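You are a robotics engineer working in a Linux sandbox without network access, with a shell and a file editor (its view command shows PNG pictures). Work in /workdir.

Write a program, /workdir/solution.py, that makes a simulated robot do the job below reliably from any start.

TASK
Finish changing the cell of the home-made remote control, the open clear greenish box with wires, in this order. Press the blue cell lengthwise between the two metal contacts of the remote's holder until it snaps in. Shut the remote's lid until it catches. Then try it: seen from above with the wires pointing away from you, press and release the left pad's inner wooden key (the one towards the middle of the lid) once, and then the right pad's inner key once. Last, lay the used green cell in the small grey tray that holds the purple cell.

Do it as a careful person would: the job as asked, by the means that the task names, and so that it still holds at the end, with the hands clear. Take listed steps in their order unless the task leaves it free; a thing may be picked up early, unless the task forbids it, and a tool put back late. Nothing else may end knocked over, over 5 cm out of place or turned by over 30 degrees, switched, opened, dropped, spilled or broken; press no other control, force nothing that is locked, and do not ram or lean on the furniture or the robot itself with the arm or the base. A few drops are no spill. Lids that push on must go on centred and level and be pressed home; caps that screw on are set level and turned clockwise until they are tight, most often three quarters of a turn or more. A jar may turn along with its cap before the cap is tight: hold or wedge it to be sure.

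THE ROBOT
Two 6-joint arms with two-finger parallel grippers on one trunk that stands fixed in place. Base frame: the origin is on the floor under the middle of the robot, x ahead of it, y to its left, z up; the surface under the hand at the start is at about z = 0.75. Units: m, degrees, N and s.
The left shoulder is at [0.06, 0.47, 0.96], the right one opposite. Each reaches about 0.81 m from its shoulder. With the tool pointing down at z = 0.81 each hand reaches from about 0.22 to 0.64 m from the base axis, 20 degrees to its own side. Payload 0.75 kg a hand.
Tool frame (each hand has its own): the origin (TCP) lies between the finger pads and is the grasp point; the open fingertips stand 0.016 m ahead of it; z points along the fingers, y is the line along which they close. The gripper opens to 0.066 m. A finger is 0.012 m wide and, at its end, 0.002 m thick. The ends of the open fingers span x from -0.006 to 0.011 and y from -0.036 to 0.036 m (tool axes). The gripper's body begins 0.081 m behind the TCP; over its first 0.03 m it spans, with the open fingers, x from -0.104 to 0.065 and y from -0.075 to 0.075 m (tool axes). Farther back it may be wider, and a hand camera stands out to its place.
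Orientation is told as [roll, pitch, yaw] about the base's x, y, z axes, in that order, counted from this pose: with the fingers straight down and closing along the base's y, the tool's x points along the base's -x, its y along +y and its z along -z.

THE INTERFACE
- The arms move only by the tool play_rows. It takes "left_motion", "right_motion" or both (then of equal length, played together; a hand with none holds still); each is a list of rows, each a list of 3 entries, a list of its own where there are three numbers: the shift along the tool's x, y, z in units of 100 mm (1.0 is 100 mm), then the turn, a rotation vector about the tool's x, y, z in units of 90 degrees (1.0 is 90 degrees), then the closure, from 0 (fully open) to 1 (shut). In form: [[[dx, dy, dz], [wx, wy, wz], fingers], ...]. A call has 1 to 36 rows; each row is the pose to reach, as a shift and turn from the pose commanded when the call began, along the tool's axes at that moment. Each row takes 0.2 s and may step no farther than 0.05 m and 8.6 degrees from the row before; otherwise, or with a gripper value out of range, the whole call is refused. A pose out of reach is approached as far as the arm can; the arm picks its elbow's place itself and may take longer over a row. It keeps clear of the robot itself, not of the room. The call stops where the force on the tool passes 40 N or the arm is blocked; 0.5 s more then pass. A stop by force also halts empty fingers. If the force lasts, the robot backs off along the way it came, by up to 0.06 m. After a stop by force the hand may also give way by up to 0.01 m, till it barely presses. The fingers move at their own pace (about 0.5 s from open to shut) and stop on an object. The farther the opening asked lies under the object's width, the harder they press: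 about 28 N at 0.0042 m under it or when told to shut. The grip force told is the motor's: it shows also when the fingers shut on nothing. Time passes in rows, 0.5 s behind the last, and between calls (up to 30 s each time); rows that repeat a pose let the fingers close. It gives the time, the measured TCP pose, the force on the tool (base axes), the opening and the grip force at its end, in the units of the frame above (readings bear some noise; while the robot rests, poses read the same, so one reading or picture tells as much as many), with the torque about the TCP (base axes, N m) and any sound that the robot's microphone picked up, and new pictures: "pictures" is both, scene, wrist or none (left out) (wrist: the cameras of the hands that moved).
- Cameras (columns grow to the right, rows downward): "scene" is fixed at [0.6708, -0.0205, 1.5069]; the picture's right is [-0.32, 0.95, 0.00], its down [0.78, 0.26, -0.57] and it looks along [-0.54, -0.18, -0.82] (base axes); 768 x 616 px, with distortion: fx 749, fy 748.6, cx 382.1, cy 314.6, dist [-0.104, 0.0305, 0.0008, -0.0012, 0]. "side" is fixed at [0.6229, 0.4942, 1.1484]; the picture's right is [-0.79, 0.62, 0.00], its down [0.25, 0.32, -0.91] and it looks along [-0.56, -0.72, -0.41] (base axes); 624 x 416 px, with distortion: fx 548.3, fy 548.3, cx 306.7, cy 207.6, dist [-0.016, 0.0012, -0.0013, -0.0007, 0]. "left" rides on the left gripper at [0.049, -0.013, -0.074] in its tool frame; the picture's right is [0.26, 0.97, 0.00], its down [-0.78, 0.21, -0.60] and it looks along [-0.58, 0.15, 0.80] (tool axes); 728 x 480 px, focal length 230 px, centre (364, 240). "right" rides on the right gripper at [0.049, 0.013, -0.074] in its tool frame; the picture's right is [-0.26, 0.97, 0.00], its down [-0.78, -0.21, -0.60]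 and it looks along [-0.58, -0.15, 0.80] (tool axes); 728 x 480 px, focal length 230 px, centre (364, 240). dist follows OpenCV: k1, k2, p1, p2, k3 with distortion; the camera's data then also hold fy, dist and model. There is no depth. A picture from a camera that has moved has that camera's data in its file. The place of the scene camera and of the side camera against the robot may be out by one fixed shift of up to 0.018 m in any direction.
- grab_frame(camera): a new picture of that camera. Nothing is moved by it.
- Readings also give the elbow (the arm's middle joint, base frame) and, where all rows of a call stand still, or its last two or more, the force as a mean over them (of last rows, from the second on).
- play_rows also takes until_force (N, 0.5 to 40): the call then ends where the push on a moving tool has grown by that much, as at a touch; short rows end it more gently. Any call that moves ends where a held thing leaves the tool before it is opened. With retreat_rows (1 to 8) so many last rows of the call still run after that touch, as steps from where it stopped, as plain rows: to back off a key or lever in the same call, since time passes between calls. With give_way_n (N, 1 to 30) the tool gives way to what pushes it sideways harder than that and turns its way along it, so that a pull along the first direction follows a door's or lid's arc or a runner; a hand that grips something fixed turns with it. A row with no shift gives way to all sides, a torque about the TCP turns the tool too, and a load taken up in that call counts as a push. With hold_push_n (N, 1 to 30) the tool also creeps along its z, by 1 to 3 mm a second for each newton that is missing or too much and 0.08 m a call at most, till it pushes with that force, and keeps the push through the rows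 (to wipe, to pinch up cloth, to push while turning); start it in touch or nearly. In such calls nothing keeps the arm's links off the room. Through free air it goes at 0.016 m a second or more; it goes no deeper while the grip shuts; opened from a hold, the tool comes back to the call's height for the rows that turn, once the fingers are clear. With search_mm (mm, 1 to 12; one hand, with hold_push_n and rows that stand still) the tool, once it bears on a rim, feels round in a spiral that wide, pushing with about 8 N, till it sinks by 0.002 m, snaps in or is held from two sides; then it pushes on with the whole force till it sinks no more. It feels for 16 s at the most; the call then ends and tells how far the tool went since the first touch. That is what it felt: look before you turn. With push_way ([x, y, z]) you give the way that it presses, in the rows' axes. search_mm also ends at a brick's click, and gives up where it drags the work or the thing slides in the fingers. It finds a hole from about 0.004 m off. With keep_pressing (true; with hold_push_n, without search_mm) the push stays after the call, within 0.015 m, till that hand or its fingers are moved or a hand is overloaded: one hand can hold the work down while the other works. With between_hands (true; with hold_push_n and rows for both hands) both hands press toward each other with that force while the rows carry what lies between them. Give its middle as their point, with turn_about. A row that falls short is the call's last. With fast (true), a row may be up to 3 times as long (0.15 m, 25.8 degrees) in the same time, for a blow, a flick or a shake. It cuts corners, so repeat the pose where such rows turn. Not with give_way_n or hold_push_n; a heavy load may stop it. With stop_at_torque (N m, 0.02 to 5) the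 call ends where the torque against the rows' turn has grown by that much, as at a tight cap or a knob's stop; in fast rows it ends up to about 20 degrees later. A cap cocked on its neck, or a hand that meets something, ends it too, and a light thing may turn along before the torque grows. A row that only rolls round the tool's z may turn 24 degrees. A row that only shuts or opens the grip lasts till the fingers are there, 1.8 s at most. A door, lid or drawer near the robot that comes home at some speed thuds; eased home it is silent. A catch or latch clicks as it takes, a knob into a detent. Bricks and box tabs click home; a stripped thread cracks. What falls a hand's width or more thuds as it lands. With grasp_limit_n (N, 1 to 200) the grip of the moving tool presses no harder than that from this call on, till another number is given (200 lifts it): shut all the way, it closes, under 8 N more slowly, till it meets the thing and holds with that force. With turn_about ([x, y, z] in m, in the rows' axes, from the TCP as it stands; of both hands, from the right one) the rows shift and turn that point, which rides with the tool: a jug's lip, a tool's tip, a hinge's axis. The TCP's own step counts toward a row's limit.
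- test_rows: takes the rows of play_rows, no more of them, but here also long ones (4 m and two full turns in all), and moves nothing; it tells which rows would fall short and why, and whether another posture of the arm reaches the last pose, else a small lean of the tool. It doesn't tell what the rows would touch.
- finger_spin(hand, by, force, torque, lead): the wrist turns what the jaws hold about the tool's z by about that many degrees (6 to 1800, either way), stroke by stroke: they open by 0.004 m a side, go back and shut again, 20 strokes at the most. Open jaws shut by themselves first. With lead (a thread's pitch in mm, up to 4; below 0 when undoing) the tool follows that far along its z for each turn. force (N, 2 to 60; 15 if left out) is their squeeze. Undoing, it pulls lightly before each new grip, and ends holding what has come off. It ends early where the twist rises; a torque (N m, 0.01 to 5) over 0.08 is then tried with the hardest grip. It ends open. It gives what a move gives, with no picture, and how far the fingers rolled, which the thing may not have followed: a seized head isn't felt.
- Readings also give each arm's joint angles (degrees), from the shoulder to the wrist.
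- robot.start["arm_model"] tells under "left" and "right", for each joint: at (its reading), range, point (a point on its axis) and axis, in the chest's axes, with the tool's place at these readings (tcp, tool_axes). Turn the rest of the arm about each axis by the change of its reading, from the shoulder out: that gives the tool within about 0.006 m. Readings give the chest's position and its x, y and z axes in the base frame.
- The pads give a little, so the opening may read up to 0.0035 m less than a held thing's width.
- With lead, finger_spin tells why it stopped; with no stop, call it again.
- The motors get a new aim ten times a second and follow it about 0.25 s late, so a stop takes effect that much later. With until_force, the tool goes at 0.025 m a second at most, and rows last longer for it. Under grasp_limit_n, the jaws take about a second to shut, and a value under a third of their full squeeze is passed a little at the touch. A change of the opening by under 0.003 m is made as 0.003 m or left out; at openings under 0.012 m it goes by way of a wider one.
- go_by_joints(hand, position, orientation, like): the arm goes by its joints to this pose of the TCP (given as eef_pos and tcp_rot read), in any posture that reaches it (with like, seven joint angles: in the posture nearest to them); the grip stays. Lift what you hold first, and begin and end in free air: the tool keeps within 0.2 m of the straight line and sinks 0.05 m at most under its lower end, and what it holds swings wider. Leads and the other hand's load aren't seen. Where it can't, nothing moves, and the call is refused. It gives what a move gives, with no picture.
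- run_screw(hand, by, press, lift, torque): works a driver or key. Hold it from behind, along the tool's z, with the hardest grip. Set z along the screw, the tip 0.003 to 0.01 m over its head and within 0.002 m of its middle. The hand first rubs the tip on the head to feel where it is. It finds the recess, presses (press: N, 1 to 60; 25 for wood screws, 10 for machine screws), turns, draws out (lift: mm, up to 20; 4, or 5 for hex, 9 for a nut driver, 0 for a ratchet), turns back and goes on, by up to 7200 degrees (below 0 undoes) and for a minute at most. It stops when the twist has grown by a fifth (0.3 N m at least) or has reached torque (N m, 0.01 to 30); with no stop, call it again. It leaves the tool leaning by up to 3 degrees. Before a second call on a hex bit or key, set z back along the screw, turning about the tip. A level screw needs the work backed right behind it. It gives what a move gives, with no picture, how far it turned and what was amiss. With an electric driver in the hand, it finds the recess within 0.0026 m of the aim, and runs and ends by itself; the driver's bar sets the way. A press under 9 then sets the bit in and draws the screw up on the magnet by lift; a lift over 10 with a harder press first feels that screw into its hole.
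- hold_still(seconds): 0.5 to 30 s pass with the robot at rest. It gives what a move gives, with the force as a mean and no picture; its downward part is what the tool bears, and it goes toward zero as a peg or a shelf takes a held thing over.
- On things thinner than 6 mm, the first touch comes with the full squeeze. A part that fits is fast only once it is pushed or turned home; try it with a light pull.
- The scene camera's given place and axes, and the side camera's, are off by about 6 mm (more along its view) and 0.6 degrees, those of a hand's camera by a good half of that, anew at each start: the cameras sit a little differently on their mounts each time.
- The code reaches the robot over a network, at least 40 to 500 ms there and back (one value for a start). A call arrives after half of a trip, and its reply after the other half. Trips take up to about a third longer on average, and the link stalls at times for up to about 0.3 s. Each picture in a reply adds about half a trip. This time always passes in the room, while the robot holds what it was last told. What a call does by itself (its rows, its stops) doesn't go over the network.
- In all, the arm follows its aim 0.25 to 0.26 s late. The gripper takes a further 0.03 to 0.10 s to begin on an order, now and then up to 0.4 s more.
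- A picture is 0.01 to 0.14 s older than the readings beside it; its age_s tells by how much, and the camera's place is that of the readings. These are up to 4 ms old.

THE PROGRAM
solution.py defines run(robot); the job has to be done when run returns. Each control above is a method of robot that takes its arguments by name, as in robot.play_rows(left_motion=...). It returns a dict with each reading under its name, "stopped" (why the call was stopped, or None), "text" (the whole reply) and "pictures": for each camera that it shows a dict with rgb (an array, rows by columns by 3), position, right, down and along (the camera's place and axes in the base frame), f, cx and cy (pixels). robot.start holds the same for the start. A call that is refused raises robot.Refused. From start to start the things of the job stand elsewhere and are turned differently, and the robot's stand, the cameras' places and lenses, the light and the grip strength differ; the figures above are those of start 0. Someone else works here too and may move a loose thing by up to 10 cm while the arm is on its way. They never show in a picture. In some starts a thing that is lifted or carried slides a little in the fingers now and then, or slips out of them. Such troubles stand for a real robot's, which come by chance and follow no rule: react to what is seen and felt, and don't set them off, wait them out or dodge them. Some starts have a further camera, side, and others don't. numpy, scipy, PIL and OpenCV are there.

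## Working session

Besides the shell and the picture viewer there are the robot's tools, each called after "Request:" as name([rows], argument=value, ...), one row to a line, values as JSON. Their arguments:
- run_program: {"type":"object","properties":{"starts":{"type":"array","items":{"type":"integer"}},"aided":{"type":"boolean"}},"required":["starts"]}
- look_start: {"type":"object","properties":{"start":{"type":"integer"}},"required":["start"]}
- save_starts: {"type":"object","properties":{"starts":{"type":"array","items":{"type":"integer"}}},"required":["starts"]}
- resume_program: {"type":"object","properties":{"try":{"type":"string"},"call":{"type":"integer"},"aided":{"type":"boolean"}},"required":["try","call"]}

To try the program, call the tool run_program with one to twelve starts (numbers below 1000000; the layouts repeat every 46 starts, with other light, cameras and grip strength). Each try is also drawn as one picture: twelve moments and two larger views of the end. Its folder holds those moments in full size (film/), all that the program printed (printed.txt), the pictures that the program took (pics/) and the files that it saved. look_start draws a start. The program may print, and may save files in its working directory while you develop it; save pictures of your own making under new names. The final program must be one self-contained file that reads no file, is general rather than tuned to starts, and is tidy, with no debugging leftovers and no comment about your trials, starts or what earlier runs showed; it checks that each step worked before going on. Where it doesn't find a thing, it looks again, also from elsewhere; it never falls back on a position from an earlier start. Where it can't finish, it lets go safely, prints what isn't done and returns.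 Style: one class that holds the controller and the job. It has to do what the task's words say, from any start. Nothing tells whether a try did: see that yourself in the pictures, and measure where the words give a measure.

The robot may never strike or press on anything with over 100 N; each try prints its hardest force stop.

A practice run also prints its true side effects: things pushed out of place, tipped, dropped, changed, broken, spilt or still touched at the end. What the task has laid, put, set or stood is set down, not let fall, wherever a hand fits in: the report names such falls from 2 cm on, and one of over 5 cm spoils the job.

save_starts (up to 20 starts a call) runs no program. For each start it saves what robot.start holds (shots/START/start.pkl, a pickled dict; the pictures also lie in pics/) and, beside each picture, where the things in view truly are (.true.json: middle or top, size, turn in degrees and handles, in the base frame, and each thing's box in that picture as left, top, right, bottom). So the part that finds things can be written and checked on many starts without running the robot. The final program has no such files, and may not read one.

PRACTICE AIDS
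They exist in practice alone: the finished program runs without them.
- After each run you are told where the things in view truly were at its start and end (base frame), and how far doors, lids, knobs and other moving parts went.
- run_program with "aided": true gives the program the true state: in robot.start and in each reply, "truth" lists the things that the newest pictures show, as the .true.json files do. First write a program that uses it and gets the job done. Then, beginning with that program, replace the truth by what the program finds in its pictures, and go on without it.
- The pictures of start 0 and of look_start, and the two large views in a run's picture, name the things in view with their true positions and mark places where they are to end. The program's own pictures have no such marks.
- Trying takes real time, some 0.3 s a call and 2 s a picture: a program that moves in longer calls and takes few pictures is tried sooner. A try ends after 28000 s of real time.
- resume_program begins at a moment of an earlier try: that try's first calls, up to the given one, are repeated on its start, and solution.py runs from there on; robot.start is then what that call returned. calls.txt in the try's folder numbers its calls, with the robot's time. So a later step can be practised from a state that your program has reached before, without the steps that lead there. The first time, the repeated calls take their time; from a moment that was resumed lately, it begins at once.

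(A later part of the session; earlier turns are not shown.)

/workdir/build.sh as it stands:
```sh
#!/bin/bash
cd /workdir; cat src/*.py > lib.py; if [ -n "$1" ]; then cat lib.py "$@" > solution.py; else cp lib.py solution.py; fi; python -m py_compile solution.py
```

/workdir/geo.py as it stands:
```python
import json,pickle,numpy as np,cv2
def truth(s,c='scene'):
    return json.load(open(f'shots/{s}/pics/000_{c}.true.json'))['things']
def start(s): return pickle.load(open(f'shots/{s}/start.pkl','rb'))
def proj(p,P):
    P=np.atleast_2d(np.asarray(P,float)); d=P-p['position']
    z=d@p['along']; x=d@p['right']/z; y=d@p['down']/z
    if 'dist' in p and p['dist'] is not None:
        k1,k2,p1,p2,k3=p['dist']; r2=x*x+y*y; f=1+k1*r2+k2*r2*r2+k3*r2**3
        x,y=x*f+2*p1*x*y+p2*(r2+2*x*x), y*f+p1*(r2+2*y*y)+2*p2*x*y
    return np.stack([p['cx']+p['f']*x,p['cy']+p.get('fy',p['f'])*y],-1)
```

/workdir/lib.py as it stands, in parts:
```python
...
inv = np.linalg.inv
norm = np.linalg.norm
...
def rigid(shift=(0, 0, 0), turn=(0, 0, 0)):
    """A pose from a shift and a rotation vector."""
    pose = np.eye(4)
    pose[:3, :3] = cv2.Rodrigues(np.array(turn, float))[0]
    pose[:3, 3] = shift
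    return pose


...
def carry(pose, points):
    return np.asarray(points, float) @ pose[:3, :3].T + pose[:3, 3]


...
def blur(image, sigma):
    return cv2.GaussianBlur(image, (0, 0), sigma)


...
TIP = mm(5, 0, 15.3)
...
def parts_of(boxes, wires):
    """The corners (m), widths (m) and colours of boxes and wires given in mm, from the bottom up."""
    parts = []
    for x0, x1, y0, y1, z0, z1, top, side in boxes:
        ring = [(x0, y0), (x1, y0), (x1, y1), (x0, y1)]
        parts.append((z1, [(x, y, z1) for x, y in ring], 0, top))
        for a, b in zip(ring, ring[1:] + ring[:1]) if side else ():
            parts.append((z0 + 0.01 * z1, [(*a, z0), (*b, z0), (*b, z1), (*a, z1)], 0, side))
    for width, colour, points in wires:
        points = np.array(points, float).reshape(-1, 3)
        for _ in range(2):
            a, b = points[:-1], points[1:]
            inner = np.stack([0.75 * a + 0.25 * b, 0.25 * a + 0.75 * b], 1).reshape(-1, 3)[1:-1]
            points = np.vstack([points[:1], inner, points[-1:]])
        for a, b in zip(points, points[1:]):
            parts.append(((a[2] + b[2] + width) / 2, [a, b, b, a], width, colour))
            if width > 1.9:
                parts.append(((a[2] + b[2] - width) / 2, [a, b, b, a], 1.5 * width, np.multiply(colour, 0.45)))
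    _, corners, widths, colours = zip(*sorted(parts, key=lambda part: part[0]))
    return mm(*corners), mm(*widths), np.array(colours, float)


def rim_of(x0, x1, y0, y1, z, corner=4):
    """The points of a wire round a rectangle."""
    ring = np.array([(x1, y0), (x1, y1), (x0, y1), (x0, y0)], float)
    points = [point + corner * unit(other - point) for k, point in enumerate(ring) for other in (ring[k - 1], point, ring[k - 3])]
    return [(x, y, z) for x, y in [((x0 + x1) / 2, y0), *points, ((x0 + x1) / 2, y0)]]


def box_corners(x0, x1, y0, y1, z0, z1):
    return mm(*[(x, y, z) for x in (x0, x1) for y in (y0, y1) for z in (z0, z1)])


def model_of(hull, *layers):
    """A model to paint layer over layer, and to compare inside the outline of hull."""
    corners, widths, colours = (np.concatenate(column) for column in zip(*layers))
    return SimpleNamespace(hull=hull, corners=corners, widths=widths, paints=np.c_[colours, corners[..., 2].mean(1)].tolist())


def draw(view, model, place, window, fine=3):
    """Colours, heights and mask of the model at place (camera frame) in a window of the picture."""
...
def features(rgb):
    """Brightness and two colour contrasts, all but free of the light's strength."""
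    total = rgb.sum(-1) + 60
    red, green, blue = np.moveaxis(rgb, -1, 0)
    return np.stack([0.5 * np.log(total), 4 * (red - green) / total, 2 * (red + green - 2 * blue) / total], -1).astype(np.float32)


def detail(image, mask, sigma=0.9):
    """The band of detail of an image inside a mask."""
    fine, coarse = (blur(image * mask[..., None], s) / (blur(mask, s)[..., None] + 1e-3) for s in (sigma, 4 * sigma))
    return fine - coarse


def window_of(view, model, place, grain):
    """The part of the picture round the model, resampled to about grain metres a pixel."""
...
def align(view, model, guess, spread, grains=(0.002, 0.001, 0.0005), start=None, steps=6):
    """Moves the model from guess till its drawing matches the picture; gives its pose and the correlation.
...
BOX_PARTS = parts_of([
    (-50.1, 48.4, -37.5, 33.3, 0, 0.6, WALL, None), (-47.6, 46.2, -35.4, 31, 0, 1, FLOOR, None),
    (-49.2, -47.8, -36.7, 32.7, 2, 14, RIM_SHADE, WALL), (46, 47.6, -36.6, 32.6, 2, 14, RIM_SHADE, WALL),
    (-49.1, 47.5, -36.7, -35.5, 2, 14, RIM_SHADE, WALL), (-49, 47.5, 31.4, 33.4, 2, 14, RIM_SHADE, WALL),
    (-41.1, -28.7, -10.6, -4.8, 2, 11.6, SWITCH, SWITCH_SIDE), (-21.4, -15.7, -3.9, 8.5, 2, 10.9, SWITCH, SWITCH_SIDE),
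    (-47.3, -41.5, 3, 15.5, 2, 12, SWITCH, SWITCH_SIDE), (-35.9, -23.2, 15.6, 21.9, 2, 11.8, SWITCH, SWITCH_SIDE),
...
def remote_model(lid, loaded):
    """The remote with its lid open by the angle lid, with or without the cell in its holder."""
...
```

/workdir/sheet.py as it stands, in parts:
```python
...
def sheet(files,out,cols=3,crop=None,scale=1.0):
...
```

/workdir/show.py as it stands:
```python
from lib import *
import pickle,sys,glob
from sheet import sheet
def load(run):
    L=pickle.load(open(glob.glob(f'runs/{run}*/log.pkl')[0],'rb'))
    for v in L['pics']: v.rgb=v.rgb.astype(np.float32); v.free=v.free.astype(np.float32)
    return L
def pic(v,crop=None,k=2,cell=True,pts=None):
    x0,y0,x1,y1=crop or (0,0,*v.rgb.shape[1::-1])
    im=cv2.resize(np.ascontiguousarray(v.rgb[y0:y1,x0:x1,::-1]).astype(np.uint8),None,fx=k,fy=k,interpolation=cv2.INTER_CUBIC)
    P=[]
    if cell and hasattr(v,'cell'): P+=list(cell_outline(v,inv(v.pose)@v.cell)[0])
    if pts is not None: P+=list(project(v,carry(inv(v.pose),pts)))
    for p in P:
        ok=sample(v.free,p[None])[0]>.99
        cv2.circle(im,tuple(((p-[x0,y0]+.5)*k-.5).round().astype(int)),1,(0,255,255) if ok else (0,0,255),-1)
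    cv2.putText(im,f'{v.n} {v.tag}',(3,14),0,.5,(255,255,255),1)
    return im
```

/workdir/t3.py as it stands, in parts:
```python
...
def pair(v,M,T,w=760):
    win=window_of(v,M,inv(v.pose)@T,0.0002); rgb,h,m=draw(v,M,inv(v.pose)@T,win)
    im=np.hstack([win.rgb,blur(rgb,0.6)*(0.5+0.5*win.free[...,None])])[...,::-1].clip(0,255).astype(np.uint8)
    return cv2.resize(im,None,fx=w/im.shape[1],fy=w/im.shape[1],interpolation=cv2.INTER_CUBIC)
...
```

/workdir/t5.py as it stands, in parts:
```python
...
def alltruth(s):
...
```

```bash
cd /workdir; cat t5.py; cat t3.py; cat refine.py; cat sheet.py; ls runs shots/0 shots/0/pics; cat shots/0/pics/*scene.true.json | head -c 3000
```

```text
from lib import *
import geo,time,sys
np.set_printoptions(precision=1,suppress=True,linewidth=200)
cv2.setNumThreads(1)
M=remote_model(LID_OPEN,False)
def alltruth(s):
    T={}
    for c in ('scene','side','left','right'):
        for t in geo.truth(s,c):
            if 'centre' not in t: continue
            n=t['name']
            if n=='lithium cell': n='blue' if t['yaw']==-90 and t['centre'][1]<-.05 else 'purple' if t['centre'][2]>.76 else 'green'
            if c=='scene' or n not in T: T[n]=t
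    return T
if __name__=='__main__':
  for s in range(int(sys.argv[1]),int(sys.argv[2])):
    st=geo.start(s); T=alltruth(s); o='%2d'%s
    for c in sys.argv[3:]:
        v=view_of(st['pictures'][c]); t0=time.time()
        if c in HANDS: mask_fingers(v,inv(v.pose)@tool_pose(st[c+'_eef_pos'],st[c+'_tcp_rot']),.066)
        vis={t['name'] for t in geo.truth(s,c)}; o+=' |'
        for n,m in (('remote control',M),('cell tray',TRAY)):
            P,sc=search(v,m)
            if P is None or n not in T: o+=' %s none %.2f'%(n[:2],sc); continue
            d=norm((P[:3,3]-T[n]['centre'])[:2])*1e3; y=(np.degrees(np.arctan2(P[1,0],P[0,0]))-T[n]['yaw']+180)%360-180
            o+=' %s%s %.2f%s'%(n[:2],'' if n in vis else '?',sc,'' if d<35 and abs(y)<10 else ' X%d/%d'%(d,y))
        for n in ('blue','green'):
            F=cells_in(v,n); o+=' '+n[0]+':'+','.join('%d'%(norm((P[:3,3]-T[n]['centre'])[:2])*1e3) if n in T else '?' for P in F)
    print(o,flush=True)
from show import *
np.set_printoptions(precision=1,suppress=True,linewidth=200)
def pair(v,M,T,w=760):
    win=window_of(v,M,inv(v.pose)@T,0.0002); rgb,h,m=draw(v,M,inv(v.pose)@T,win)
    im=np.hstack([win.rgb,blur(rgb,0.6)*(0.5+0.5*win.free[...,None])])[...,::-1].clip(0,255).astype(np.uint8)
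    return cv2.resize(im,None,fx=w/im.shape[1],fy=w/im.shape[1],interpolation=cv2.INTER_CUBIC)
if __name__=='__main__':
  for r in ('006','007_start8','007_start10','007_start26'):
    for v in load(r)['pics']:
        if hasattr(v,'remote') and v.tag in('released','press'):
            t=v.truth; W=rigid([*t['remote control']['centre'][:2],.75],[0,0,np.radians(t['remote control']['yaw'])]); c=carry(inv(W),t['blue']['centre'])
            if carry(inv(v.remote)@v.tool,TIP)[2]<0.03: continue
            C,sh,vis=fit_cell([v],'blue',v.remote@rigid(c),[.003,.003,.005,.1,.05]); D=inv(v.remote)@C
            print(r[-7:],v.n,c*1e3,D[:3,3]*1e3,D[:3,0]*57.3,round(sh,2),round(vis,2),'cam',(inv(v.remote)@v.pose)[:3,3]*1e3)
  old=pickle.load(open('runs/005_start19/log.pkl','rb')); f=[e for e in old if e['tag']=='rc']
  import geo; rc=[t for t in geo.truth(19) if t['name']=='remote control'][0]; W=rigid([*rc['centre'][:2],.75],[0,0,np.radians(rc['yaw'])])
  ims=[]
  for i in (8,):
    v=view_of(f[i]['shot']); T,s=max((align(v,OPEN_BOX,W,[.02]*3+[.08]*3,(.004,.002,.001,.0005),W@rigid([dx,dy,0])) for dx,dy in((0,0),(.008,0),(-.008,0),(0,.008),(0,-.008))),key=lambda t:t[1]); print(s); ims.append(pair(v,OPEN_BOX,T,1500))
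  sheet(ims,'v/a.png',1)
import os; os.environ['OMP_NUM_THREADS']='1'
from lib import *
import pickle,glob,geo,m0,copy,time,multiprocessing as mp
cv2.setNumThreads(1)
COL={k:list(v) for k,v in m0.COL.items()}; COL['BAND']=[105,115,95]
BOX=[list(b) for b in m0.BOX]; WIRE=[[w[0],w[1],list(w[2])] for w in m0.WIRE]
for b in BOX[2:6]: b[6]='BAND'
for w in WIRE:
    if w[0]>1.9 and w[1]!='DARK': w[0]=max(2.0,w[0]*.8)
    if w[1]=='DARK' and w[0]>3: w[0]=3.0
def rim(i): x0,x1,y0,y1=-49.8+i,48.3-i,-37.3+i,33-i; c=4; return [0,y0,14.1,x1-c,y0,14.1,x1,y0,14.1,x1,y0+c,14.1,x1,y1-c,14.1,x1,y1,14.1,x1-c,y1,14.1,x0+c,y1,14.1,x0,y1,14.1,x0,y1-c,14.1,x0,y0+c,14.1,x0,y0,14.1,x0+c,y0,14.1,0,y0,14.1]
RIMS=[[0.8,0.0,14.1],[0.8,1.8,14.1]]
def build(S):
    COL,BOX,WIRE,RIMS=S
    rims=[(w,COL['RIM'],[v if k%3<2 else z for k,v in enumerate(rim(i))]) for w,i,z in RIMS]
    return model_of([b[:6]+[COL[b[6]],COL.get(b[7])] for b in BOX],[(w[0],COL[w[1]],w[2]) for w in WIRE]+rims,(-51,49.5,-40,35,14))
S=[COL,BOX,WIRE,RIMS]
P=[((0,k,i),5.) for k in COL for i in range(3)]
for n,b in enumerate(BOX):
    for i in range(6):
        if i==4 or (n in(2,3,4,5) and i==5): continue
        P.append(((1,n,i),.3 if i<4 else .5))
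for n,w in enumerate(WIRE):
    P.append(((2,n,0),.15)); P+=[((2,n,2,i),.4 if i%3<2 else .6) for i in range(len(w[2]))]
P+=[((3,n,i),.15) for n in range(2) for i in range(3)]
def bump(S,path,d):
    for k in path[:-1]: S=S[k]
    S[path[-1]]+=d
V=[]
import vis
for v0,T,r,tool,mount in pickle.load(open('views.pkl','rb')):
    v=SimpleNamespace(**v0.__dict__); v.remote=v.pose@T; V.append(v)
V=V[::2]
def prep(M):
    for v in V:
        v.remote,v.score=align(v,M,v.remote,[.004]*3+[.03]*3,(0.001,0.0006))
        v.place=inv(v.pose)@v.remote; v.win=window_of(v,M,v.place,0.0006); v.mask=draw(v,M,v.place,v.win)[2]*v.win.free
        v.seen=detail(features(v.win.rgb),v.mask)[v.mask>0]
def score(S):
    M=build(S); t=0
    for v in V:
        made=detail(features(blur(draw(v,M,v.place,v.win)[0],.6)),v.mask)[v.mask>0]; made*=np.sqrt((v.seen**2).sum(0)/(made**2).sum(0)).clip(.4,1.5)
        t+=(made*v.seen).sum()/norm(made)/norm(v.seen)
    return t/len(V)
def probe(k):
    path,d=P[k]; out=[]
    for sg in (1,-1):
        T=copy.deepcopy(S); bump(T,path,sg*d); out.append(score(T))
    return out
if __name__=='__main__':
  for it in range(7):
    t=time.time(); prep(build(S)); s0=score(S)
    with mp.Pool(2) as pool: R=np.array(pool.map(probe,range(len(P)),8))
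    g=(R[:,0]-R[:,1])/2; h=np.maximum(2*s0-R.sum(1),np.abs(g)*.7+2e-5); step=np.clip(g/h,-1.5,1.5)
    best=None
    for f in (1,.6,.3):
        T=copy.deepcopy(S)
        for (path,d),x in zip(P,step): bump(T,path,f*x*d)
        s=score(T)
        if best is None or s>best[0]: best=s,T,f
    S=best[1]; print(it,len(V),len(P),round(s0,4),round(best[0],4),best[2],round(time.time()-t),flush=True); pickle.dump(S,open('model.pkl','wb'))
import sys,cv2,numpy as np,glob
def sheet(files,out,cols=3,crop=None,scale=1.0):
    ims=[]
    for f in files:
        im=cv2.imread(f) if isinstance(f,str) else f
        if crop: im=im[crop[1]:crop[3],crop[0]:crop[2]]
        im=cv2.resize(im,None,fx=scale,fy=scale,interpolation=cv2.INTER_CUBIC if scale>1 else cv2.INTER_AREA)
        if isinstance(f,str): cv2.putText(im,f.split('/')[-1][:-4],(3,14),0,0.5,(0,255,255),1)
        ims.append(im)
    h=max(i.shape[0] for i in ims); w=max(i.shape[1] for i in ims)
    ims=[cv2.copyMakeBorder(i,0,h-i.shape[0],0,w-i.shape[1],0) for i in ims]
    while len(ims)%cols: ims.append(ims[0]*0)
    cv2.imwrite(out,np.vstack([np.hstack(ims[i:i+cols]) for i in range(0,len(ims),cols)]))
runs:
003_start0
004_start0
005_start12
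005_start17
005_start19
006_start13
007_start10
007_start26
007_start8

shots/0:
pics
start.pkl

shots/0/pics:
000_left.json
000_left.png
000_left.true.json
000_right.json
000_right.png
000_right.true.json
000_scene.json
000_scene.png
000_scene.true.json
000_side.json
000_side.png
000_side.true.json
{"time_s": 0.0, "things": [{"name": "remote control", "centre": [0.376, -0.056, 0.76], "size": [0.099, 0.074, 0.019], "yaw": -71.0, "tilt": 0, "foot_top_z": [0.75, 0.769], "box": [391, 466, 488, 535]}, {"name": "remote control lid", "centre": [0.318, -0.076, 0.792], "handles": [[0.302, -0.085, 0.823]], "moves": "turns", "axis": [0.33, -0.94, 0.0], "pivot": [0.34, -0.068, 0.764], "now": 120.2, "shut_open": [0.0, 125.0], "box": [391, 404, 486, 468]}, {"name": "left pad inner key", "centre": [0.305, -0.062, 0.795], "moves": "slides", "axis": [0.81, 0.29, 0.5], "now": -0.0, "shut_open": [0.0, 0.002], "box": [449, 418, 459, 434]}, {"name": "right pad inner key", "centre": [0.318, -0.1, 0.797], "moves": "slides", "axis": [0.81, 0.29, 0.5], "now": -0.0, "shut_open": [0.0, 0.002], "box": [411, 417, 421, 433]}, {"name": "lithium cell", "centre": [0.243, -0.008, 0.757], "size": [0.05, 0.014, 0.014], "yaw": -6.0, "tilt": 0, "foot_top_z": [0.75, 0.764], "box": [499, 389, 525, 430]}, {"name": "cell tray", "top": [0.34, 0.1, 0.753], "size": [0.076, 0.066], "yaw": -90.0}, {"name": "wire snippet", "centre": [0.41, -0.379, 0.751], "size": [0.021, 0.007, 0.002], "yaw": -70.0, "tilt": 0, "foot_top_z": [0.75, 0.752], "box": [141, 436, 159, 443]}, {"name": "left pad forward key", "centre": [0.294, -0.051, 0.808], "moves": "slides", "axis": [0.81, 0.29, 0.5], "now": -0.0, "shut_open": [0.0, 0.002], "box": [458, 410, 476, 422]}, {"name": "left pad outer key", "centre": [0.295, -0.036, 0.797], "moves":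 "slides", "axis": [0.81, 0.29, 0.5], "now": -0.0, "shut_open": [0.0, 0.002], "box": [475, 417, 486, 432]}, {"name": "spare motor", "centre": [0.385, -0.41, 0.758], "size": [0.02, 0.029, 0.015], "yaw": -30.0, "tilt": 0, "foot_top_z": [0.75, 0.765], "box": [123, 395, 149, 423]}, {"name": "lithium cell", "centre": [0.364, 0.1, 0.761], "size": [0.05, 0.014, 0.014], "yaw": -89.0, "tilt": 11, "foot_top_z": [0.753, 0.769], "box": [561, 523, 612, 551]}, {"name": "brass tip cleaner", "centre": [0.525, -0.415, 0.761], "size": [0.044, 0.044, 0.022], "yaw": -90.0, "tilt": 0, "foot_top_z": [0.75, 0.772], "box": [42, 496, 90, 542]}, {"name": "cell tray", "centre": [0.34, 0.1, 0.757], "size": [0.085, 0.075, 0.014], "yaw": -90.0, "tilt": 0, "foot_top_z": [0.75, 0.764], "box": [543, 471, 637, 564]}, {"name": "solder coil", "centre": [0.44, -0.44, 0.754], "size": [0.04, 0.04, 0.01], "yaw": -90.0, "tilt": 0, "foot_top_z": [0.749, 0.759], "box": [75, 429, 106, 459]}, {"name": "test button", "centre": [0.581, -0.342, 0.765], "moves": "slides", "axis": [0.0, 0.0, -1.0], "now": -0.0, "shut_open": [0.0, 0.002], "box": [89, 585, 104, 601]}, {"name": "left pad reverse key", "centre": [0.306, -0.047, 0.785], "moves": "slides", "axis": [0.81, 0.29, 0.5], "now": -0.0, "shut_open": [0.0, 0.002], "box": [458, 432, 474, 443]}]}
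```

View /workdir/start0/pics/000_scene.png

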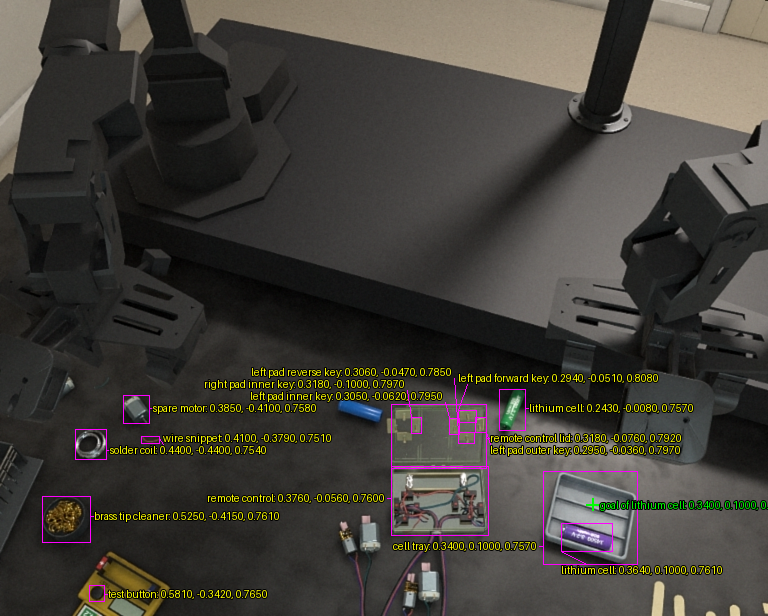

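```bash
cd /workdir; cat > t6.py <<'E'
from t5 import *
for s in range(40):
    T=alltruth(s); f=lambda n:'%4d %4d %4d'%(*(np.array(T[n]['centre'][:2])*1e3),T[n]['yaw']) if n in T else ' '*14
    print('%2d'%s,'rc',f('remote control'),'|b',f('blue'),'|g',f('green'),'|t',f('cell tray'),'|p',f('purple'),T['purple']['tilt'] if 'purple' in T else '', 'side' in geo.start(s)['pictures'])
E
python t6.py; python - <<'E'
import pickle
s=pickle.load(open('/workdir/shots/0/start.pkl','rb'))
print(s['arm_model']['right'])
E
```

```text
 0 rc  376  -56  -71 |b                |g  243   -8   -6 |t  340  100  -90 |p  364  100  -89 11 True
 1 rc  603  100  -55 |b  400 -120  -90 |g  371   71  175 |t  440  150  -90 |p  464  150  -89 11 True
 2 rc  515  109  143 |b  350 -120  -90 |g  300   96 -161 |t  390  150  -90 |p  414  150  -89 11 True
 3 rc  568  149    6 |b  350  -70  -90 |g  308  162  -49 |t  390  200  -90 |p  414  200  -89 11 True
 4 rc  340 -123  101 |b  300 -220  -90 |g  247   20 -177 |t  340   50  -90 |p  364   50  -89 11 True
 5 rc  401  -44 -139 |b                |g  291   15   98 |t  390  100  -90 |p  414  100  -89 11 True
 6 rc  567   44   -4 |b  350 -170  -90 |g  299    8   -3 |t  390  100  -90 |p  414  100  -89 11 True
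 7 rc  512   24  102 |b                |g  324   22   74 |t  390   50  -90 |p  414   50  -89 11 True
 8 rc  373 -103  -18 |b  300 -220  -90 |g  280  -49  -52 |t  340   50  -90 |p  364   50  -89 11 True
 9 rc  496    1   97 |b                |g  270  -59   41 |t                |p  364   50  -89 11 True
10 rc  385 -117 -177 |b                |g  244   44  -24 |t  340  100  -90 |p  364  100  -89 11 True
11 rc  398    1 -163 |b                |g  305   48   98 |t  390  150  -90 |p  414  150  -89 11 True
12 rc  391 -203  -87 |b  300 -220  -90 |g  273  -23  107 |t  340   50  -90 |p  364   50  -89 11 True
13 rc  389 -119   -3 |b                |g  248   44   22 |t  340  100  -90 |p  364  100  -89 11 True
14 rc  422  -72  149 |b                |g  268  -47  114 |t  340   50  -90 |p  364   50  -89 11 True
15 rc  501   25    6 |b  400 -120  -90 |g  349   96   30 |t  440  150  -90 |p  464  150  -89 11 True
16 rc  555   30 -169 |b  350 -170  -90 |g  314   -3   -3 |t  390  100  -90 |p  414  100  -89 11 True
17 rc  428   38    9 |b  300 -120  -90 |g  280   76   19 |t  340  150  -90 |p  364  150  -89 11 True
18 rc  436 -162 -178 |b  350 -170  -90 |g  293   85   83 |t                |p  414  100  -89 11 True
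19 rc  425  -61   95 |b                |g  331   44 -104 |t  390  150  -90 |p  414  150  -89 11 True
20 rc  496   79  180 |b  300 -120  -90 |g  248   58  126 |t                |p                 True
21 rc  509   22  173 |b                |g  334    5   83 |t  390  100  -90 |p  414  100  -89 11 True
22 rc  399   14   56 |b                |g  303   83  -96 |t  390  150  -90 |p  414  150  -89 11 True
23 rc  521   67 -168 |b  300 -170  -90 |g  256   63    0 |t                |p                 True
24 rc  404  -68 -155 |b  350 -170  -90 |g  293    6   28 |t                |p                 True
25 rc  565   44  -57 |b                |g  296   55  142 |t  390  100  -90 |p  414  100  -89 11 True
26 rc  430  -91  -75 |b  350 -170  -90 |g  303   47   63 |t  390  100  -90 |p  414  100  -89 11 True
27 rc  519   62  -80 |b  350 -170  -90 |g  304   46  173 |t  390  100  -90 |p  414  100  -89 11 True
28 rc  599  108 -125 |b  400 -120  -90 |g  343   80  -52 |t                |p  464  150  -89 11 True
29 rc  570   32  -38 |b                |g  303   83  120 |t  390  100  -90 |p  414  100  -89 11 True
30 rc  432 -137   68 |b                |g  306  -49   20 |t  390   50  -90 |p  414   50  -89 11 True
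31 rc  465  -27  110 |b  350 -170  -90 |g  302   51  -80 |t  390  100  -90 |p  414  100  -89 11 True
32 rc  435  -34 -126 |b  350 -120  -90 |g  290  106 -118 |t  390  150  -90 |p  414  150  -89 11 True
33 rc  502   52 -139 |b                |g  312   30   28 |t  390  100  -90 |p  414  100  -89 11 True
34 rc  453   -6  -19 |b                |g  292   56 -129 |t  390  100  -90 |p  414  100  -89 11 True
35 rc  487 -105  161 |b  399 -220  -90 |g  360    0  -55 |t                |p                 True
36 rc  421 -132 -101 |b                |g  305   -7  118 |t  390  100  -90 |p  414  100  -89 11 True
37 rc  412    4  -36 |b  350 -120  -90 |g  303   71 -138 |t  390  150  -90 |p  414  150  -89 11 True
38 rc  477 -172  -85 |b                |g  382   19   24 |t                |p                 True
39 rc  473  -72  134 |b  400 -220  -90 |g  350  -14  -96 |t  440   50  -90 |p  464   50  -89 11 True
{'at': [21.88, 11.14, 0.0, 90.2, 0.26, 79.25, 21.68], 'range': [[-175.0, 175.0], [-104.0, 70.0], [0.0, 0.0], [2.0, 178.0], [-175.0, 175.0], [-105.0, 126.0], [-175.0, 175.0]], 'point': [[0.06, -0.47, -0.0481], [0.06, -0.47, 0.0], [0.06, -0.47, 0.0], [0.168, -0.4266, 0.2828], [0.35, -0.3536, 0.2435], [0.441, -0.317, 0.2239], [0.4398, -0.317, 0.1192]], 'axis': [[0.0, 0.0, 1.0], [-0.3726, 0.928, 0.0], [0.0, 0.0, 0.0], [-0.3726, 0.928, 0.0], [0.9099, 0.3654, -0.1965], [-0.3718, 0.9283, 0.0045], [-0.0112, 0.0004, -0.9999]], 'slides': [False, False, False, False, False, False, False], 'tcp': [0.4388, -0.3169, 0.0242], 'tool_axes': [[-0.9999, -0.0019, 0.0104], [-0.0018, 1.0, 0.0004], [-0.0104, 0.0004, -0.9999]]}
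```

```bash
cd /workdir; python - <<'E'
from show import *
L=load('007_start8')
for v in L['pics']: print(v.n,v.cam,v.tag,end='; ')
ims=[pic(v,(150,60,600,420),1.1,False) for v in L['pics'] if v.tag in('lid','shut') and v.cam=='right']
print(len(ims))
sheet(ims[::2][:9],'v/a.png',3)
E
```

```text
0 left finger; 1 left finger; 2 right finger; 3 right finger; 4 scene clear; 5 right blue; 6 right blue; 7 right blue; 8 right blue; 9 right held; 10 right held; 11 right over; 12 right over; 13 right over; 14 right over; 15 right over; 16 right over; 17 right over; 18 right over; 19 right released; 20 right released; 21 right press; 22 right press; 23 right press; 24 right press; 25 right press; 26 right press; 27 right press; 28 right press; 29 right lid; 30 right lid; 31 right lid; 32 right lid; 33 right lid; 34 right lid; 35 right lid; 36 right lid; 37 side lid; 38 right lid; 39 right lid; 40 right lid; 41 right shut; 42 right shut; 43 right shut; 44 right shut; 45 scene shut; 46 right left; 47 right left; 48 right left; 49 right left; 50 right left; 51 right left; 52 right left; 53 right right; 54 right right; 55 right right; 56 right right; 57 right right; 58 right right; 59 right right; 60 right shut; 61 right shut; 62 right shut; 18
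```

View /workdir/v/a.png

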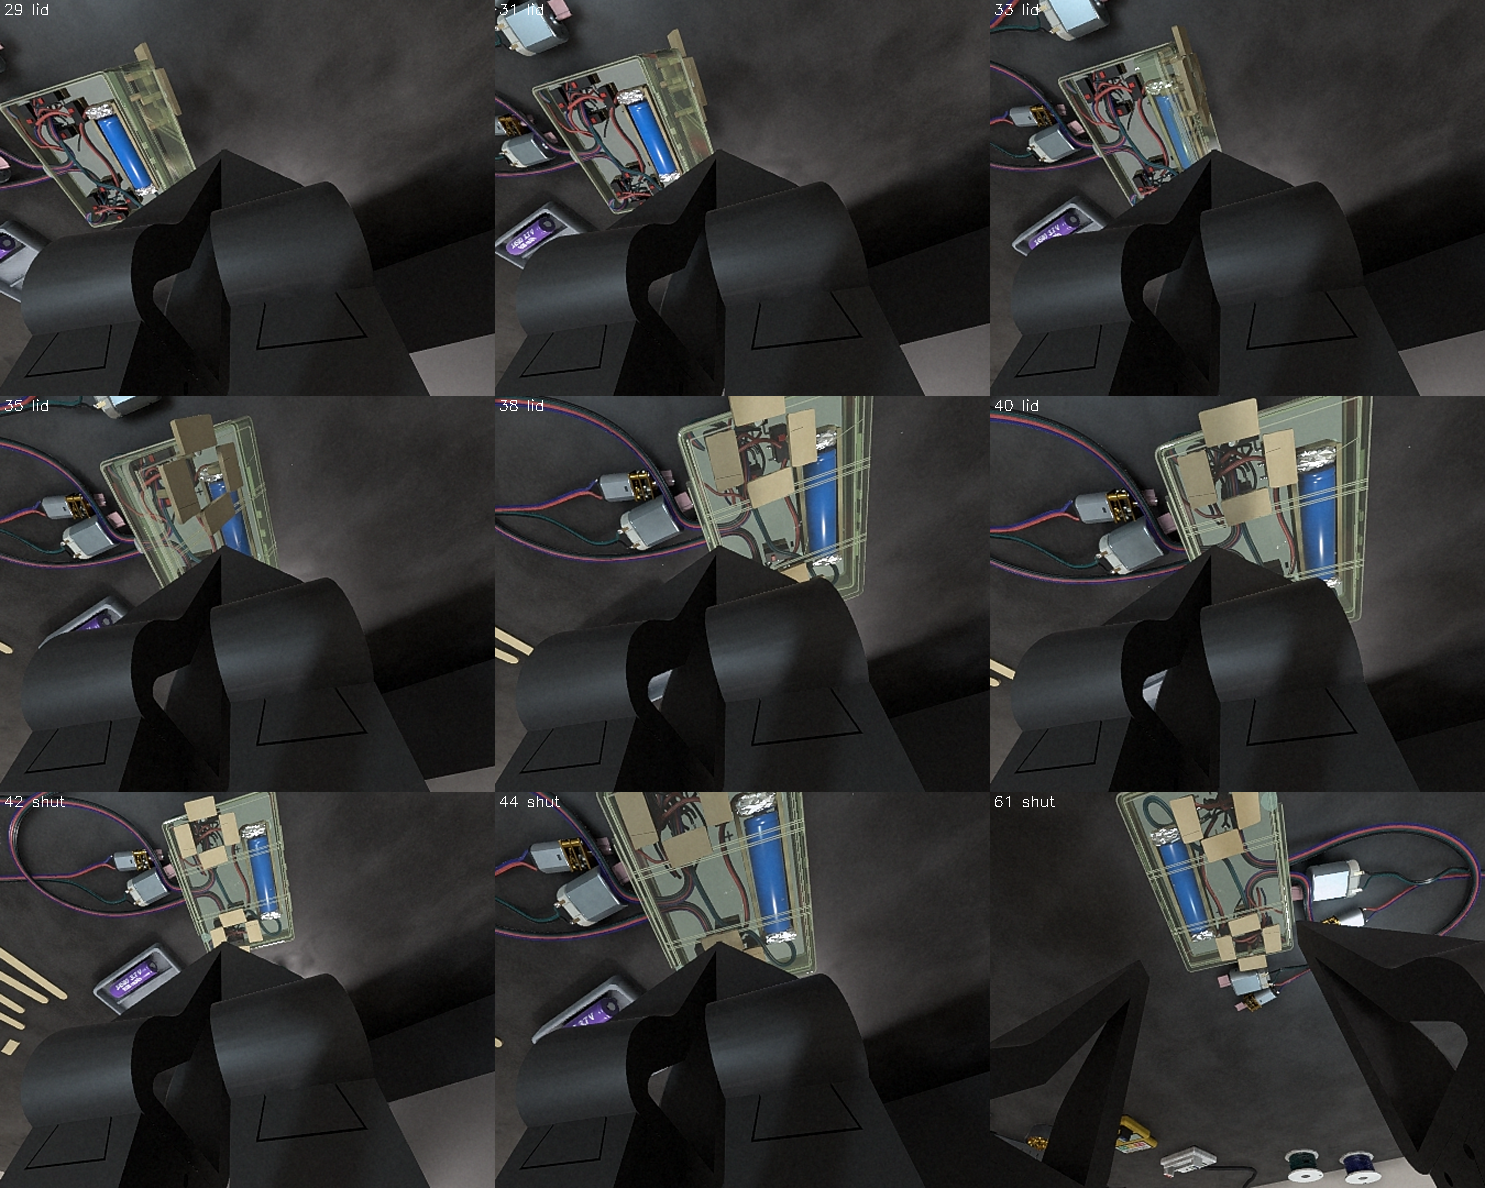

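```bash
cd /workdir; cat > t7.py <<'E'
from t3 import *
M=remote_model(0,True)
V=[]
for r in ('007_start8','007_start10'):
    for v in load(r)['pics']:
        if v.cam=='right' and v.tag in('shut','left','right') and v.truth['remote control lid']['now']<1:
            t=v.truth['remote control']; W=rigid([*t['centre'][:2],.75],[0,0,np.radians(t['yaw'])])
            T,s=max((align(v,M,W,[.02]*3+[.08]*3,(.004,.002,.001,.0005),W@rigid([dx,dy,0])) for dx,dy in((0,0),(.008,0),(-.008,0),(0,.008),(0,-.008))),key=lambda t:t[1])
            v.remote=T; V.append(v); print(r[-2:],v.n,round(s,2),carry(inv(T)@v.tool,TIP)*1e3,end='; ')
pickle.dump(V,open('shutviews.pkl','wb'))
sheet([pair(v,M,v.remote,900) for v in (V[1],V[2],V[-1],V[-2])],'v/a.png',2)
E
python t7.py
```

```text
t8 41 0.39 [ 1.4 23.9 53.9]; t8 42 0.52 [ -5.7   3.6 109.2]; t8 43 0.41 [-2.9  0.3 59.6]; t8 44 0.34 [-16.8   4.6  36.9]; t8 46 0.32 [-14.5   4.8  26.1]; t8 47 0.31 [-14.5   4.5  24.8]; t8 48 0.3 [-14.5   4.5  24.8]; t8 49 0.31 [-14.5   4.5  24.7]; t8 50 0.3 [-14.5   4.6  24.7]; t8 51 0.31 [-14.5   4.6  24.8]; t8 52 0.34 [-16.6   1.2  41.5]; t8 53 0.37 [23.   3.  29.4]; t8 54 0.35 [22.6  2.2 26.5]; t8 55 0.33 [22.8  2.2 25. ]; t8 56 0.34 [22.6  2.1 24.9]; t8 57 0.34 [22.6  2.1 24.9]; t8 58 0.34 [22.5  2.1 24.7]; t8 59 0.37 [21.6  3.2 45.1]; t8 60 0.46 [-9.5 -1.8 69.6]; t8 61 0.47 [13.2 -3.9 67.9]; t8 62 0.45 [ 0.1  7.7 68.8]; 10 45 0.43 [ 3.  30.8 62.5]; 10 46 0.52 [ -1.7   5.1 111.4]; 10 47 0.42 [ 1.3  5.7 57.7]; 10 48 0.35 [-17.6  11.1  40.9]; 10 50 0.34 [-15.2  10.1  29.4]; 10 51 0.34 [-15.9   9.7  28.5]; 10 52 0.34 [-16.    9.4  27.8]; 10 53 0.33 [-16.    9.3  25.5]; 10 54 0.33 [-16.    9.3  24.8]; 10 55 0.33 [-16.    9.3  24.9]; 10 56 0.37 [-15.5   9.6  49.7]; 10 57 0.37 [22.  10.6 30.7]; 10 58 0.36 [22.7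 11.2 27.8]; 10 59 0.36 [22.7 11.2 26.9]; 10 60 0.37 [22.8 11.1 26. ]; 10 61 0.37 [22.6 10.8 24.8]; 10 62 0.38 [22.6 10.8 24.8]; 10 63 0.38 [22.6 11.3 45.5]; 10 64 0.46 [-10.9   7.8  70.2]; 10 65 0.45 [ 2.3 -6.6 70.6]; 10 66 0.44 [15.4  4.7 70.8]; 10 67 0.47 [ 6.1 16.3 72.4]; 
```

View /workdir/v/a.png

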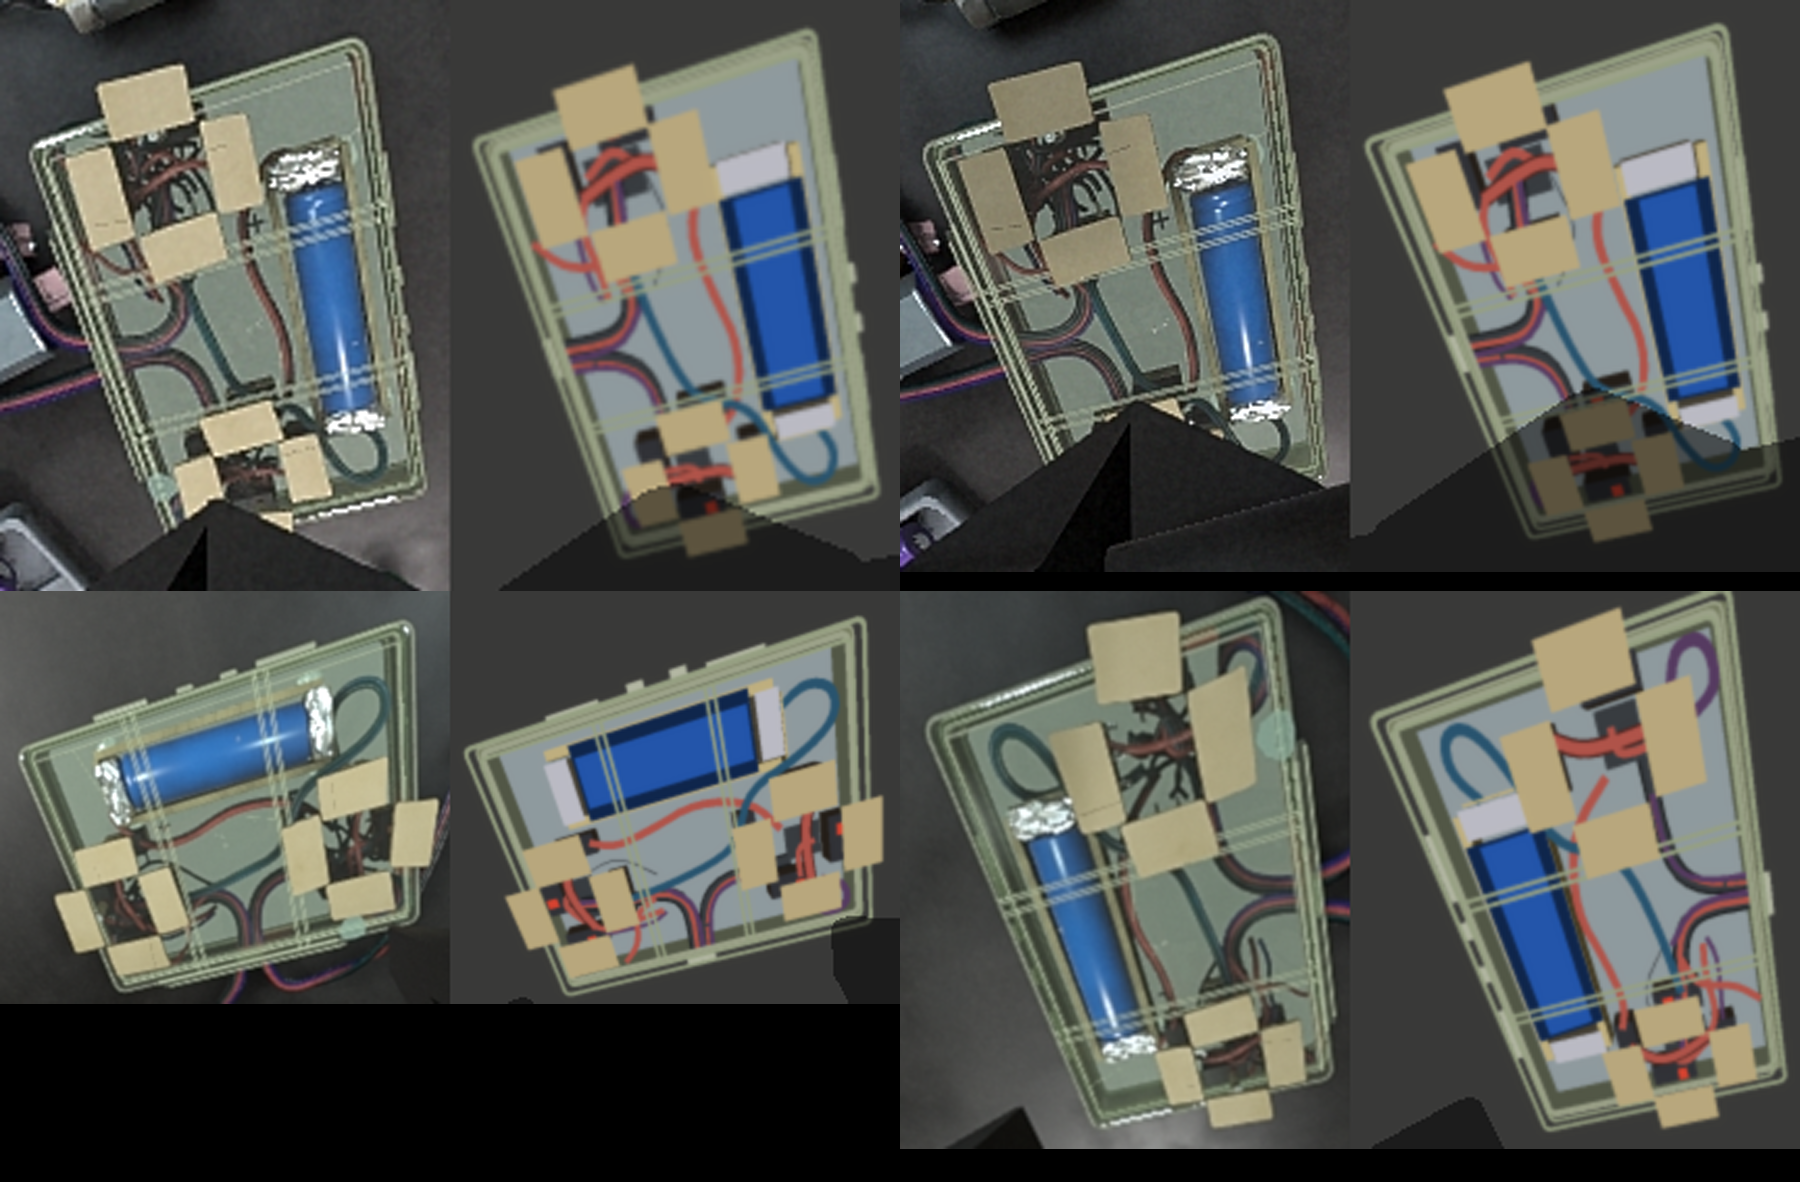

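```bash
cd /workdir; sed -i 's/\[a, b, b, a\], 1.5 \* width, np.multiply/[a, b, b, a], width + 1, np.multiply/' src/35_align.py; ./build.sh
cat > refine2.py <<'E'
import os; os.environ['OMP_NUM_THREADS']='1'
from lib import *
import pickle,copy,time,multiprocessing as mp
cv2.setNumThreads(1)
def bump(S,path,d):
    for k in path[:-1]: S=S[k]
    S[path[-1]]+=d
G={}
def prep(M,grain):
    for v in G['V']:
        v.obj,v.score=align(v,M,v.obj,[.004]*3+[.03]*3,(0.001,grain))
        v.place=inv(v.pose)@v.obj; v.win=window_of(v,M,v.place,grain); v.mask=draw(v,M,v.place,v.win)[2]*v.win.free
        v.seen=detail(features(v.win.rgb),v.mask)[v.mask>0]
def score(S):
    M=G['build'](S); t=0
    for v in G['V']:
        made=detail(features(blur(draw(v,M,v.place,v.win)[0],.6)),v.mask)[v.mask>0]; made*=np.sqrt((v.seen**2).sum(0)/(made**2).sum(0)).clip(.4,1.5)
        t+=(made*v.seen).sum()/norm(made)/norm(v.seen)
    return t/len(G['V'])
def probe(k):
    path,d=G['P'][k]; out=[]
    for sg in (1,-1):
        T=copy.deepcopy(G['S']); bump(T,path,sg*d); out.append(score(T))
    return out
def refine(S,P,V,build,out,n=7,grain=0.0006):
    G.update(S=S,P=P,V=V,build=build)
    for it in range(n):
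        t=time.time(); prep(build(G['S']),grain); s0=score(G['S'])
        with mp.Pool(2) as pool: R=np.array(pool.map(probe,range(len(P)),8))
        g=(R[:,0]-R[:,1])/2; h=np.maximum(2*s0-R.sum(1),np.abs(g)*.7+2e-5); step=np.clip(g/h,-1.5,1.5); best=None
        for f in (1,.6,.3):
            T=copy.deepcopy(G['S'])
            for (path,d),x in zip(P,step): bump(T,path,f*x*d)
            s=score(T)
            if best is None or s>best[0]: best=s,T,f
        G['S']=best[1]; print(it,len(V),len(P),round(s0,4),round(best[0],4),best[2],round(time.time()-t),flush=True); pickle.dump(G['S'],open(out,'wb'))
    return G['S']
E
cat > rlid.py <<'E'
from refine2 import *
S=dict(key=[185,168,125],edge=[150,165,135],blue=[45,105,190],haze=[120,140,110],mix=[0.3],dark=[55,58,48],kz=[26.0],
 keys=[[-23.4,-13.4,-3.3,12.7],[17.1,27.1,-1.3,14.7],[-39.9,-23.9,14.4,24.4],[26.8,42.8,15.5,25.5],[-40.3,-24.3,-12.1,-2.1],[26,42,-12.1,-2.1],[-51.3,-41.3,-1.3,14.7],[41.7,51.7,-2.2,13.8]],
 rims=[[0.9,-50,48.5,-37,33.5,19],[0.7,-47,45.5,-34,30.5,20]],lines=[[.6,-16,20],[.6,-14,20],[.6,14,20],[.6,16,20]],cell=[11.5,-23,23,-22.2,10],
 darks=[[-42,-22,-3,15,8],[25,43,-3,16,8]])
def build(S):
    lid=parts_of([(*k,24,S['kz'][0],S['key'],None) for k in S['keys']],[(r[0],S['edge'],rim_of(*r[1:])) for r in S['rims']]+[(w,S['edge'],[(x,-35,z),(x,31.5,z)]) for w,x,z in S['lines']])
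    c=S['cell']; cell=parts_of([],[(c[0],S['blue'],[(c[1],c[3],c[4]),(c[2],c[3],c[4])])])
    co,w,col=BOX_PARTS; m=S['mix'][0]
    dk=parts_of([(*d[:4],0,d[4],S['dark'],None) for d in S['darks']],[])
    o=np.concatenate; k=int((co[...,2].max(1)<0.008).sum())
    box=(o([co[:k],dk[0],co[k:]]),o([w[:k],dk[1],w[k:]]),o([col[:k],dk[2],col[k:]])*(1-m)+m*np.array(S['haze']))
    return model_of(np.vstack([box_corners(-51,49.5,-40,35,0,14),box_corners(-53,53,-6,28,26,27)]),box,cell,lid)
if __name__=='__main__':
    V=pickle.load(open('shutviews.pkl','rb'))
    V=[v for v in V if v.tag=='shut' or v.n in(46,52,53,59,50,56,57,63)]
    for v in V: v.obj=v.remote
    P=[((k,i),6.) for k in('key','edge','blue','haze','dark') for i in range(3)]+[(('mix',0),.04),(('kz',0),.4)]
    P+=[((k,n,i),.4) for k in('keys','darks') for n in range(len(S[k])) for i in range(len(S[k][0]))]
    P+=[((k,n,i),.3 if i else .1) for k in('rims','lines') for n in range(len(S[k])) for i in range(len(S[k][0]))]+[(('cell',i),.3) for i in range(5)]
    S=refine(S,P,V,build,'lid.pkl',10)
    print({k:np.round(v,1).tolist() if k!='mix' else v for k,v in S.items()})
    from t3 import pair,sheet
    M=build(S); sheet([pair(v,M,v.obj,900) for v in (V[1],V[2],V[-1],V[-2])],'v/a.png',2)
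E
python rlid.py
```

```text
0 29 88 0.6545 0.71 1 28
1 29 88 0.7152 0.7387 1 27
2 29 88 0.7394 0.7495 1 26
3 29 88 0.7498 0.7576 1 30
4 29 88 0.7575 0.7609 1 27
5 29 88 0.7617 0.7642 0.6 27
6 29 88 0.7642 0.7664 1 29
7 29 88 0.7669 0.7681 1 32
8 29 88 0.7682 0.7688 0.6 30
9 29 88 0.7689 0.7695 1 26
{'key': [220.5, 175.6999969482422, 123.80000305175781], 'edge': [161.3000030517578, 161.39999389648438, 143.0], 'blue': [34.70000076293945, 95.69999694824219, 194.10000610351562], 'haze': [94.4000015258789, 90.69999694824219, 69.30000305175781], 'mix': [np.float32(0.40730757)], 'dark': [94.30000305175781, 102.5999984741211, 97.0], 'kz': [24.600000381469727], 'keys': [[-24.0, -13.399999618530273, -4.199999809265137, 14.0], [17.399999618530273, 27.0, -2.0999999046325684, 15.0], [-40.70000076293945, -23.299999237060547, 13.800000190734863, 24.700000762939453], [26.799999237060547, 43.70000076293945, 15.399999618530273, 25.200000762939453], [-40.79999923706055, -23.899999618530273, -12.800000190734863, -2.700000047683716], [26.100000381469727, 42.099998474121094, -12.199999809265137, -2.799999952316284], [-52.099998474121094, -41.5, -1.0, 14.399999618530273], [43.099998474121094, 52.599998474121094, -2.5999999046325684, 14.399999618530273]], 'rims': [[0.699999988079071, -49.20000076293945, 47.29999923706055, -37.099998474121094, 32.900001525878906, 19.299999237060547], [0.6000000238418579, -45.900001525878906, 47.29999923706055, -33.70000076293945, 29.799999237060547, 19.899999618530273]], 'lines': [[0.8999999761581421, -16.200000762939453, 20.0], [0.8999999761581421, -13.399999618530273, 20.200000762939453], [0.0, 11.100000381469727, 21.399999618530273], [0.5, 16.299999237060547, 20.100000381469727]], 'cell': [11.600000381469727, -23.899999618530273, 22.700000762939453, -22.299999237060547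, 10.399999618530273], 'darks': [[-40.900001525878906, -23.200000762939453, -4.199999809265137, 14.699999809265137, 7.0], [26.899999618530273, 42.900001525878906, -0.10000000149011612, 15.100000381469727, 5.699999809265137]]}
```

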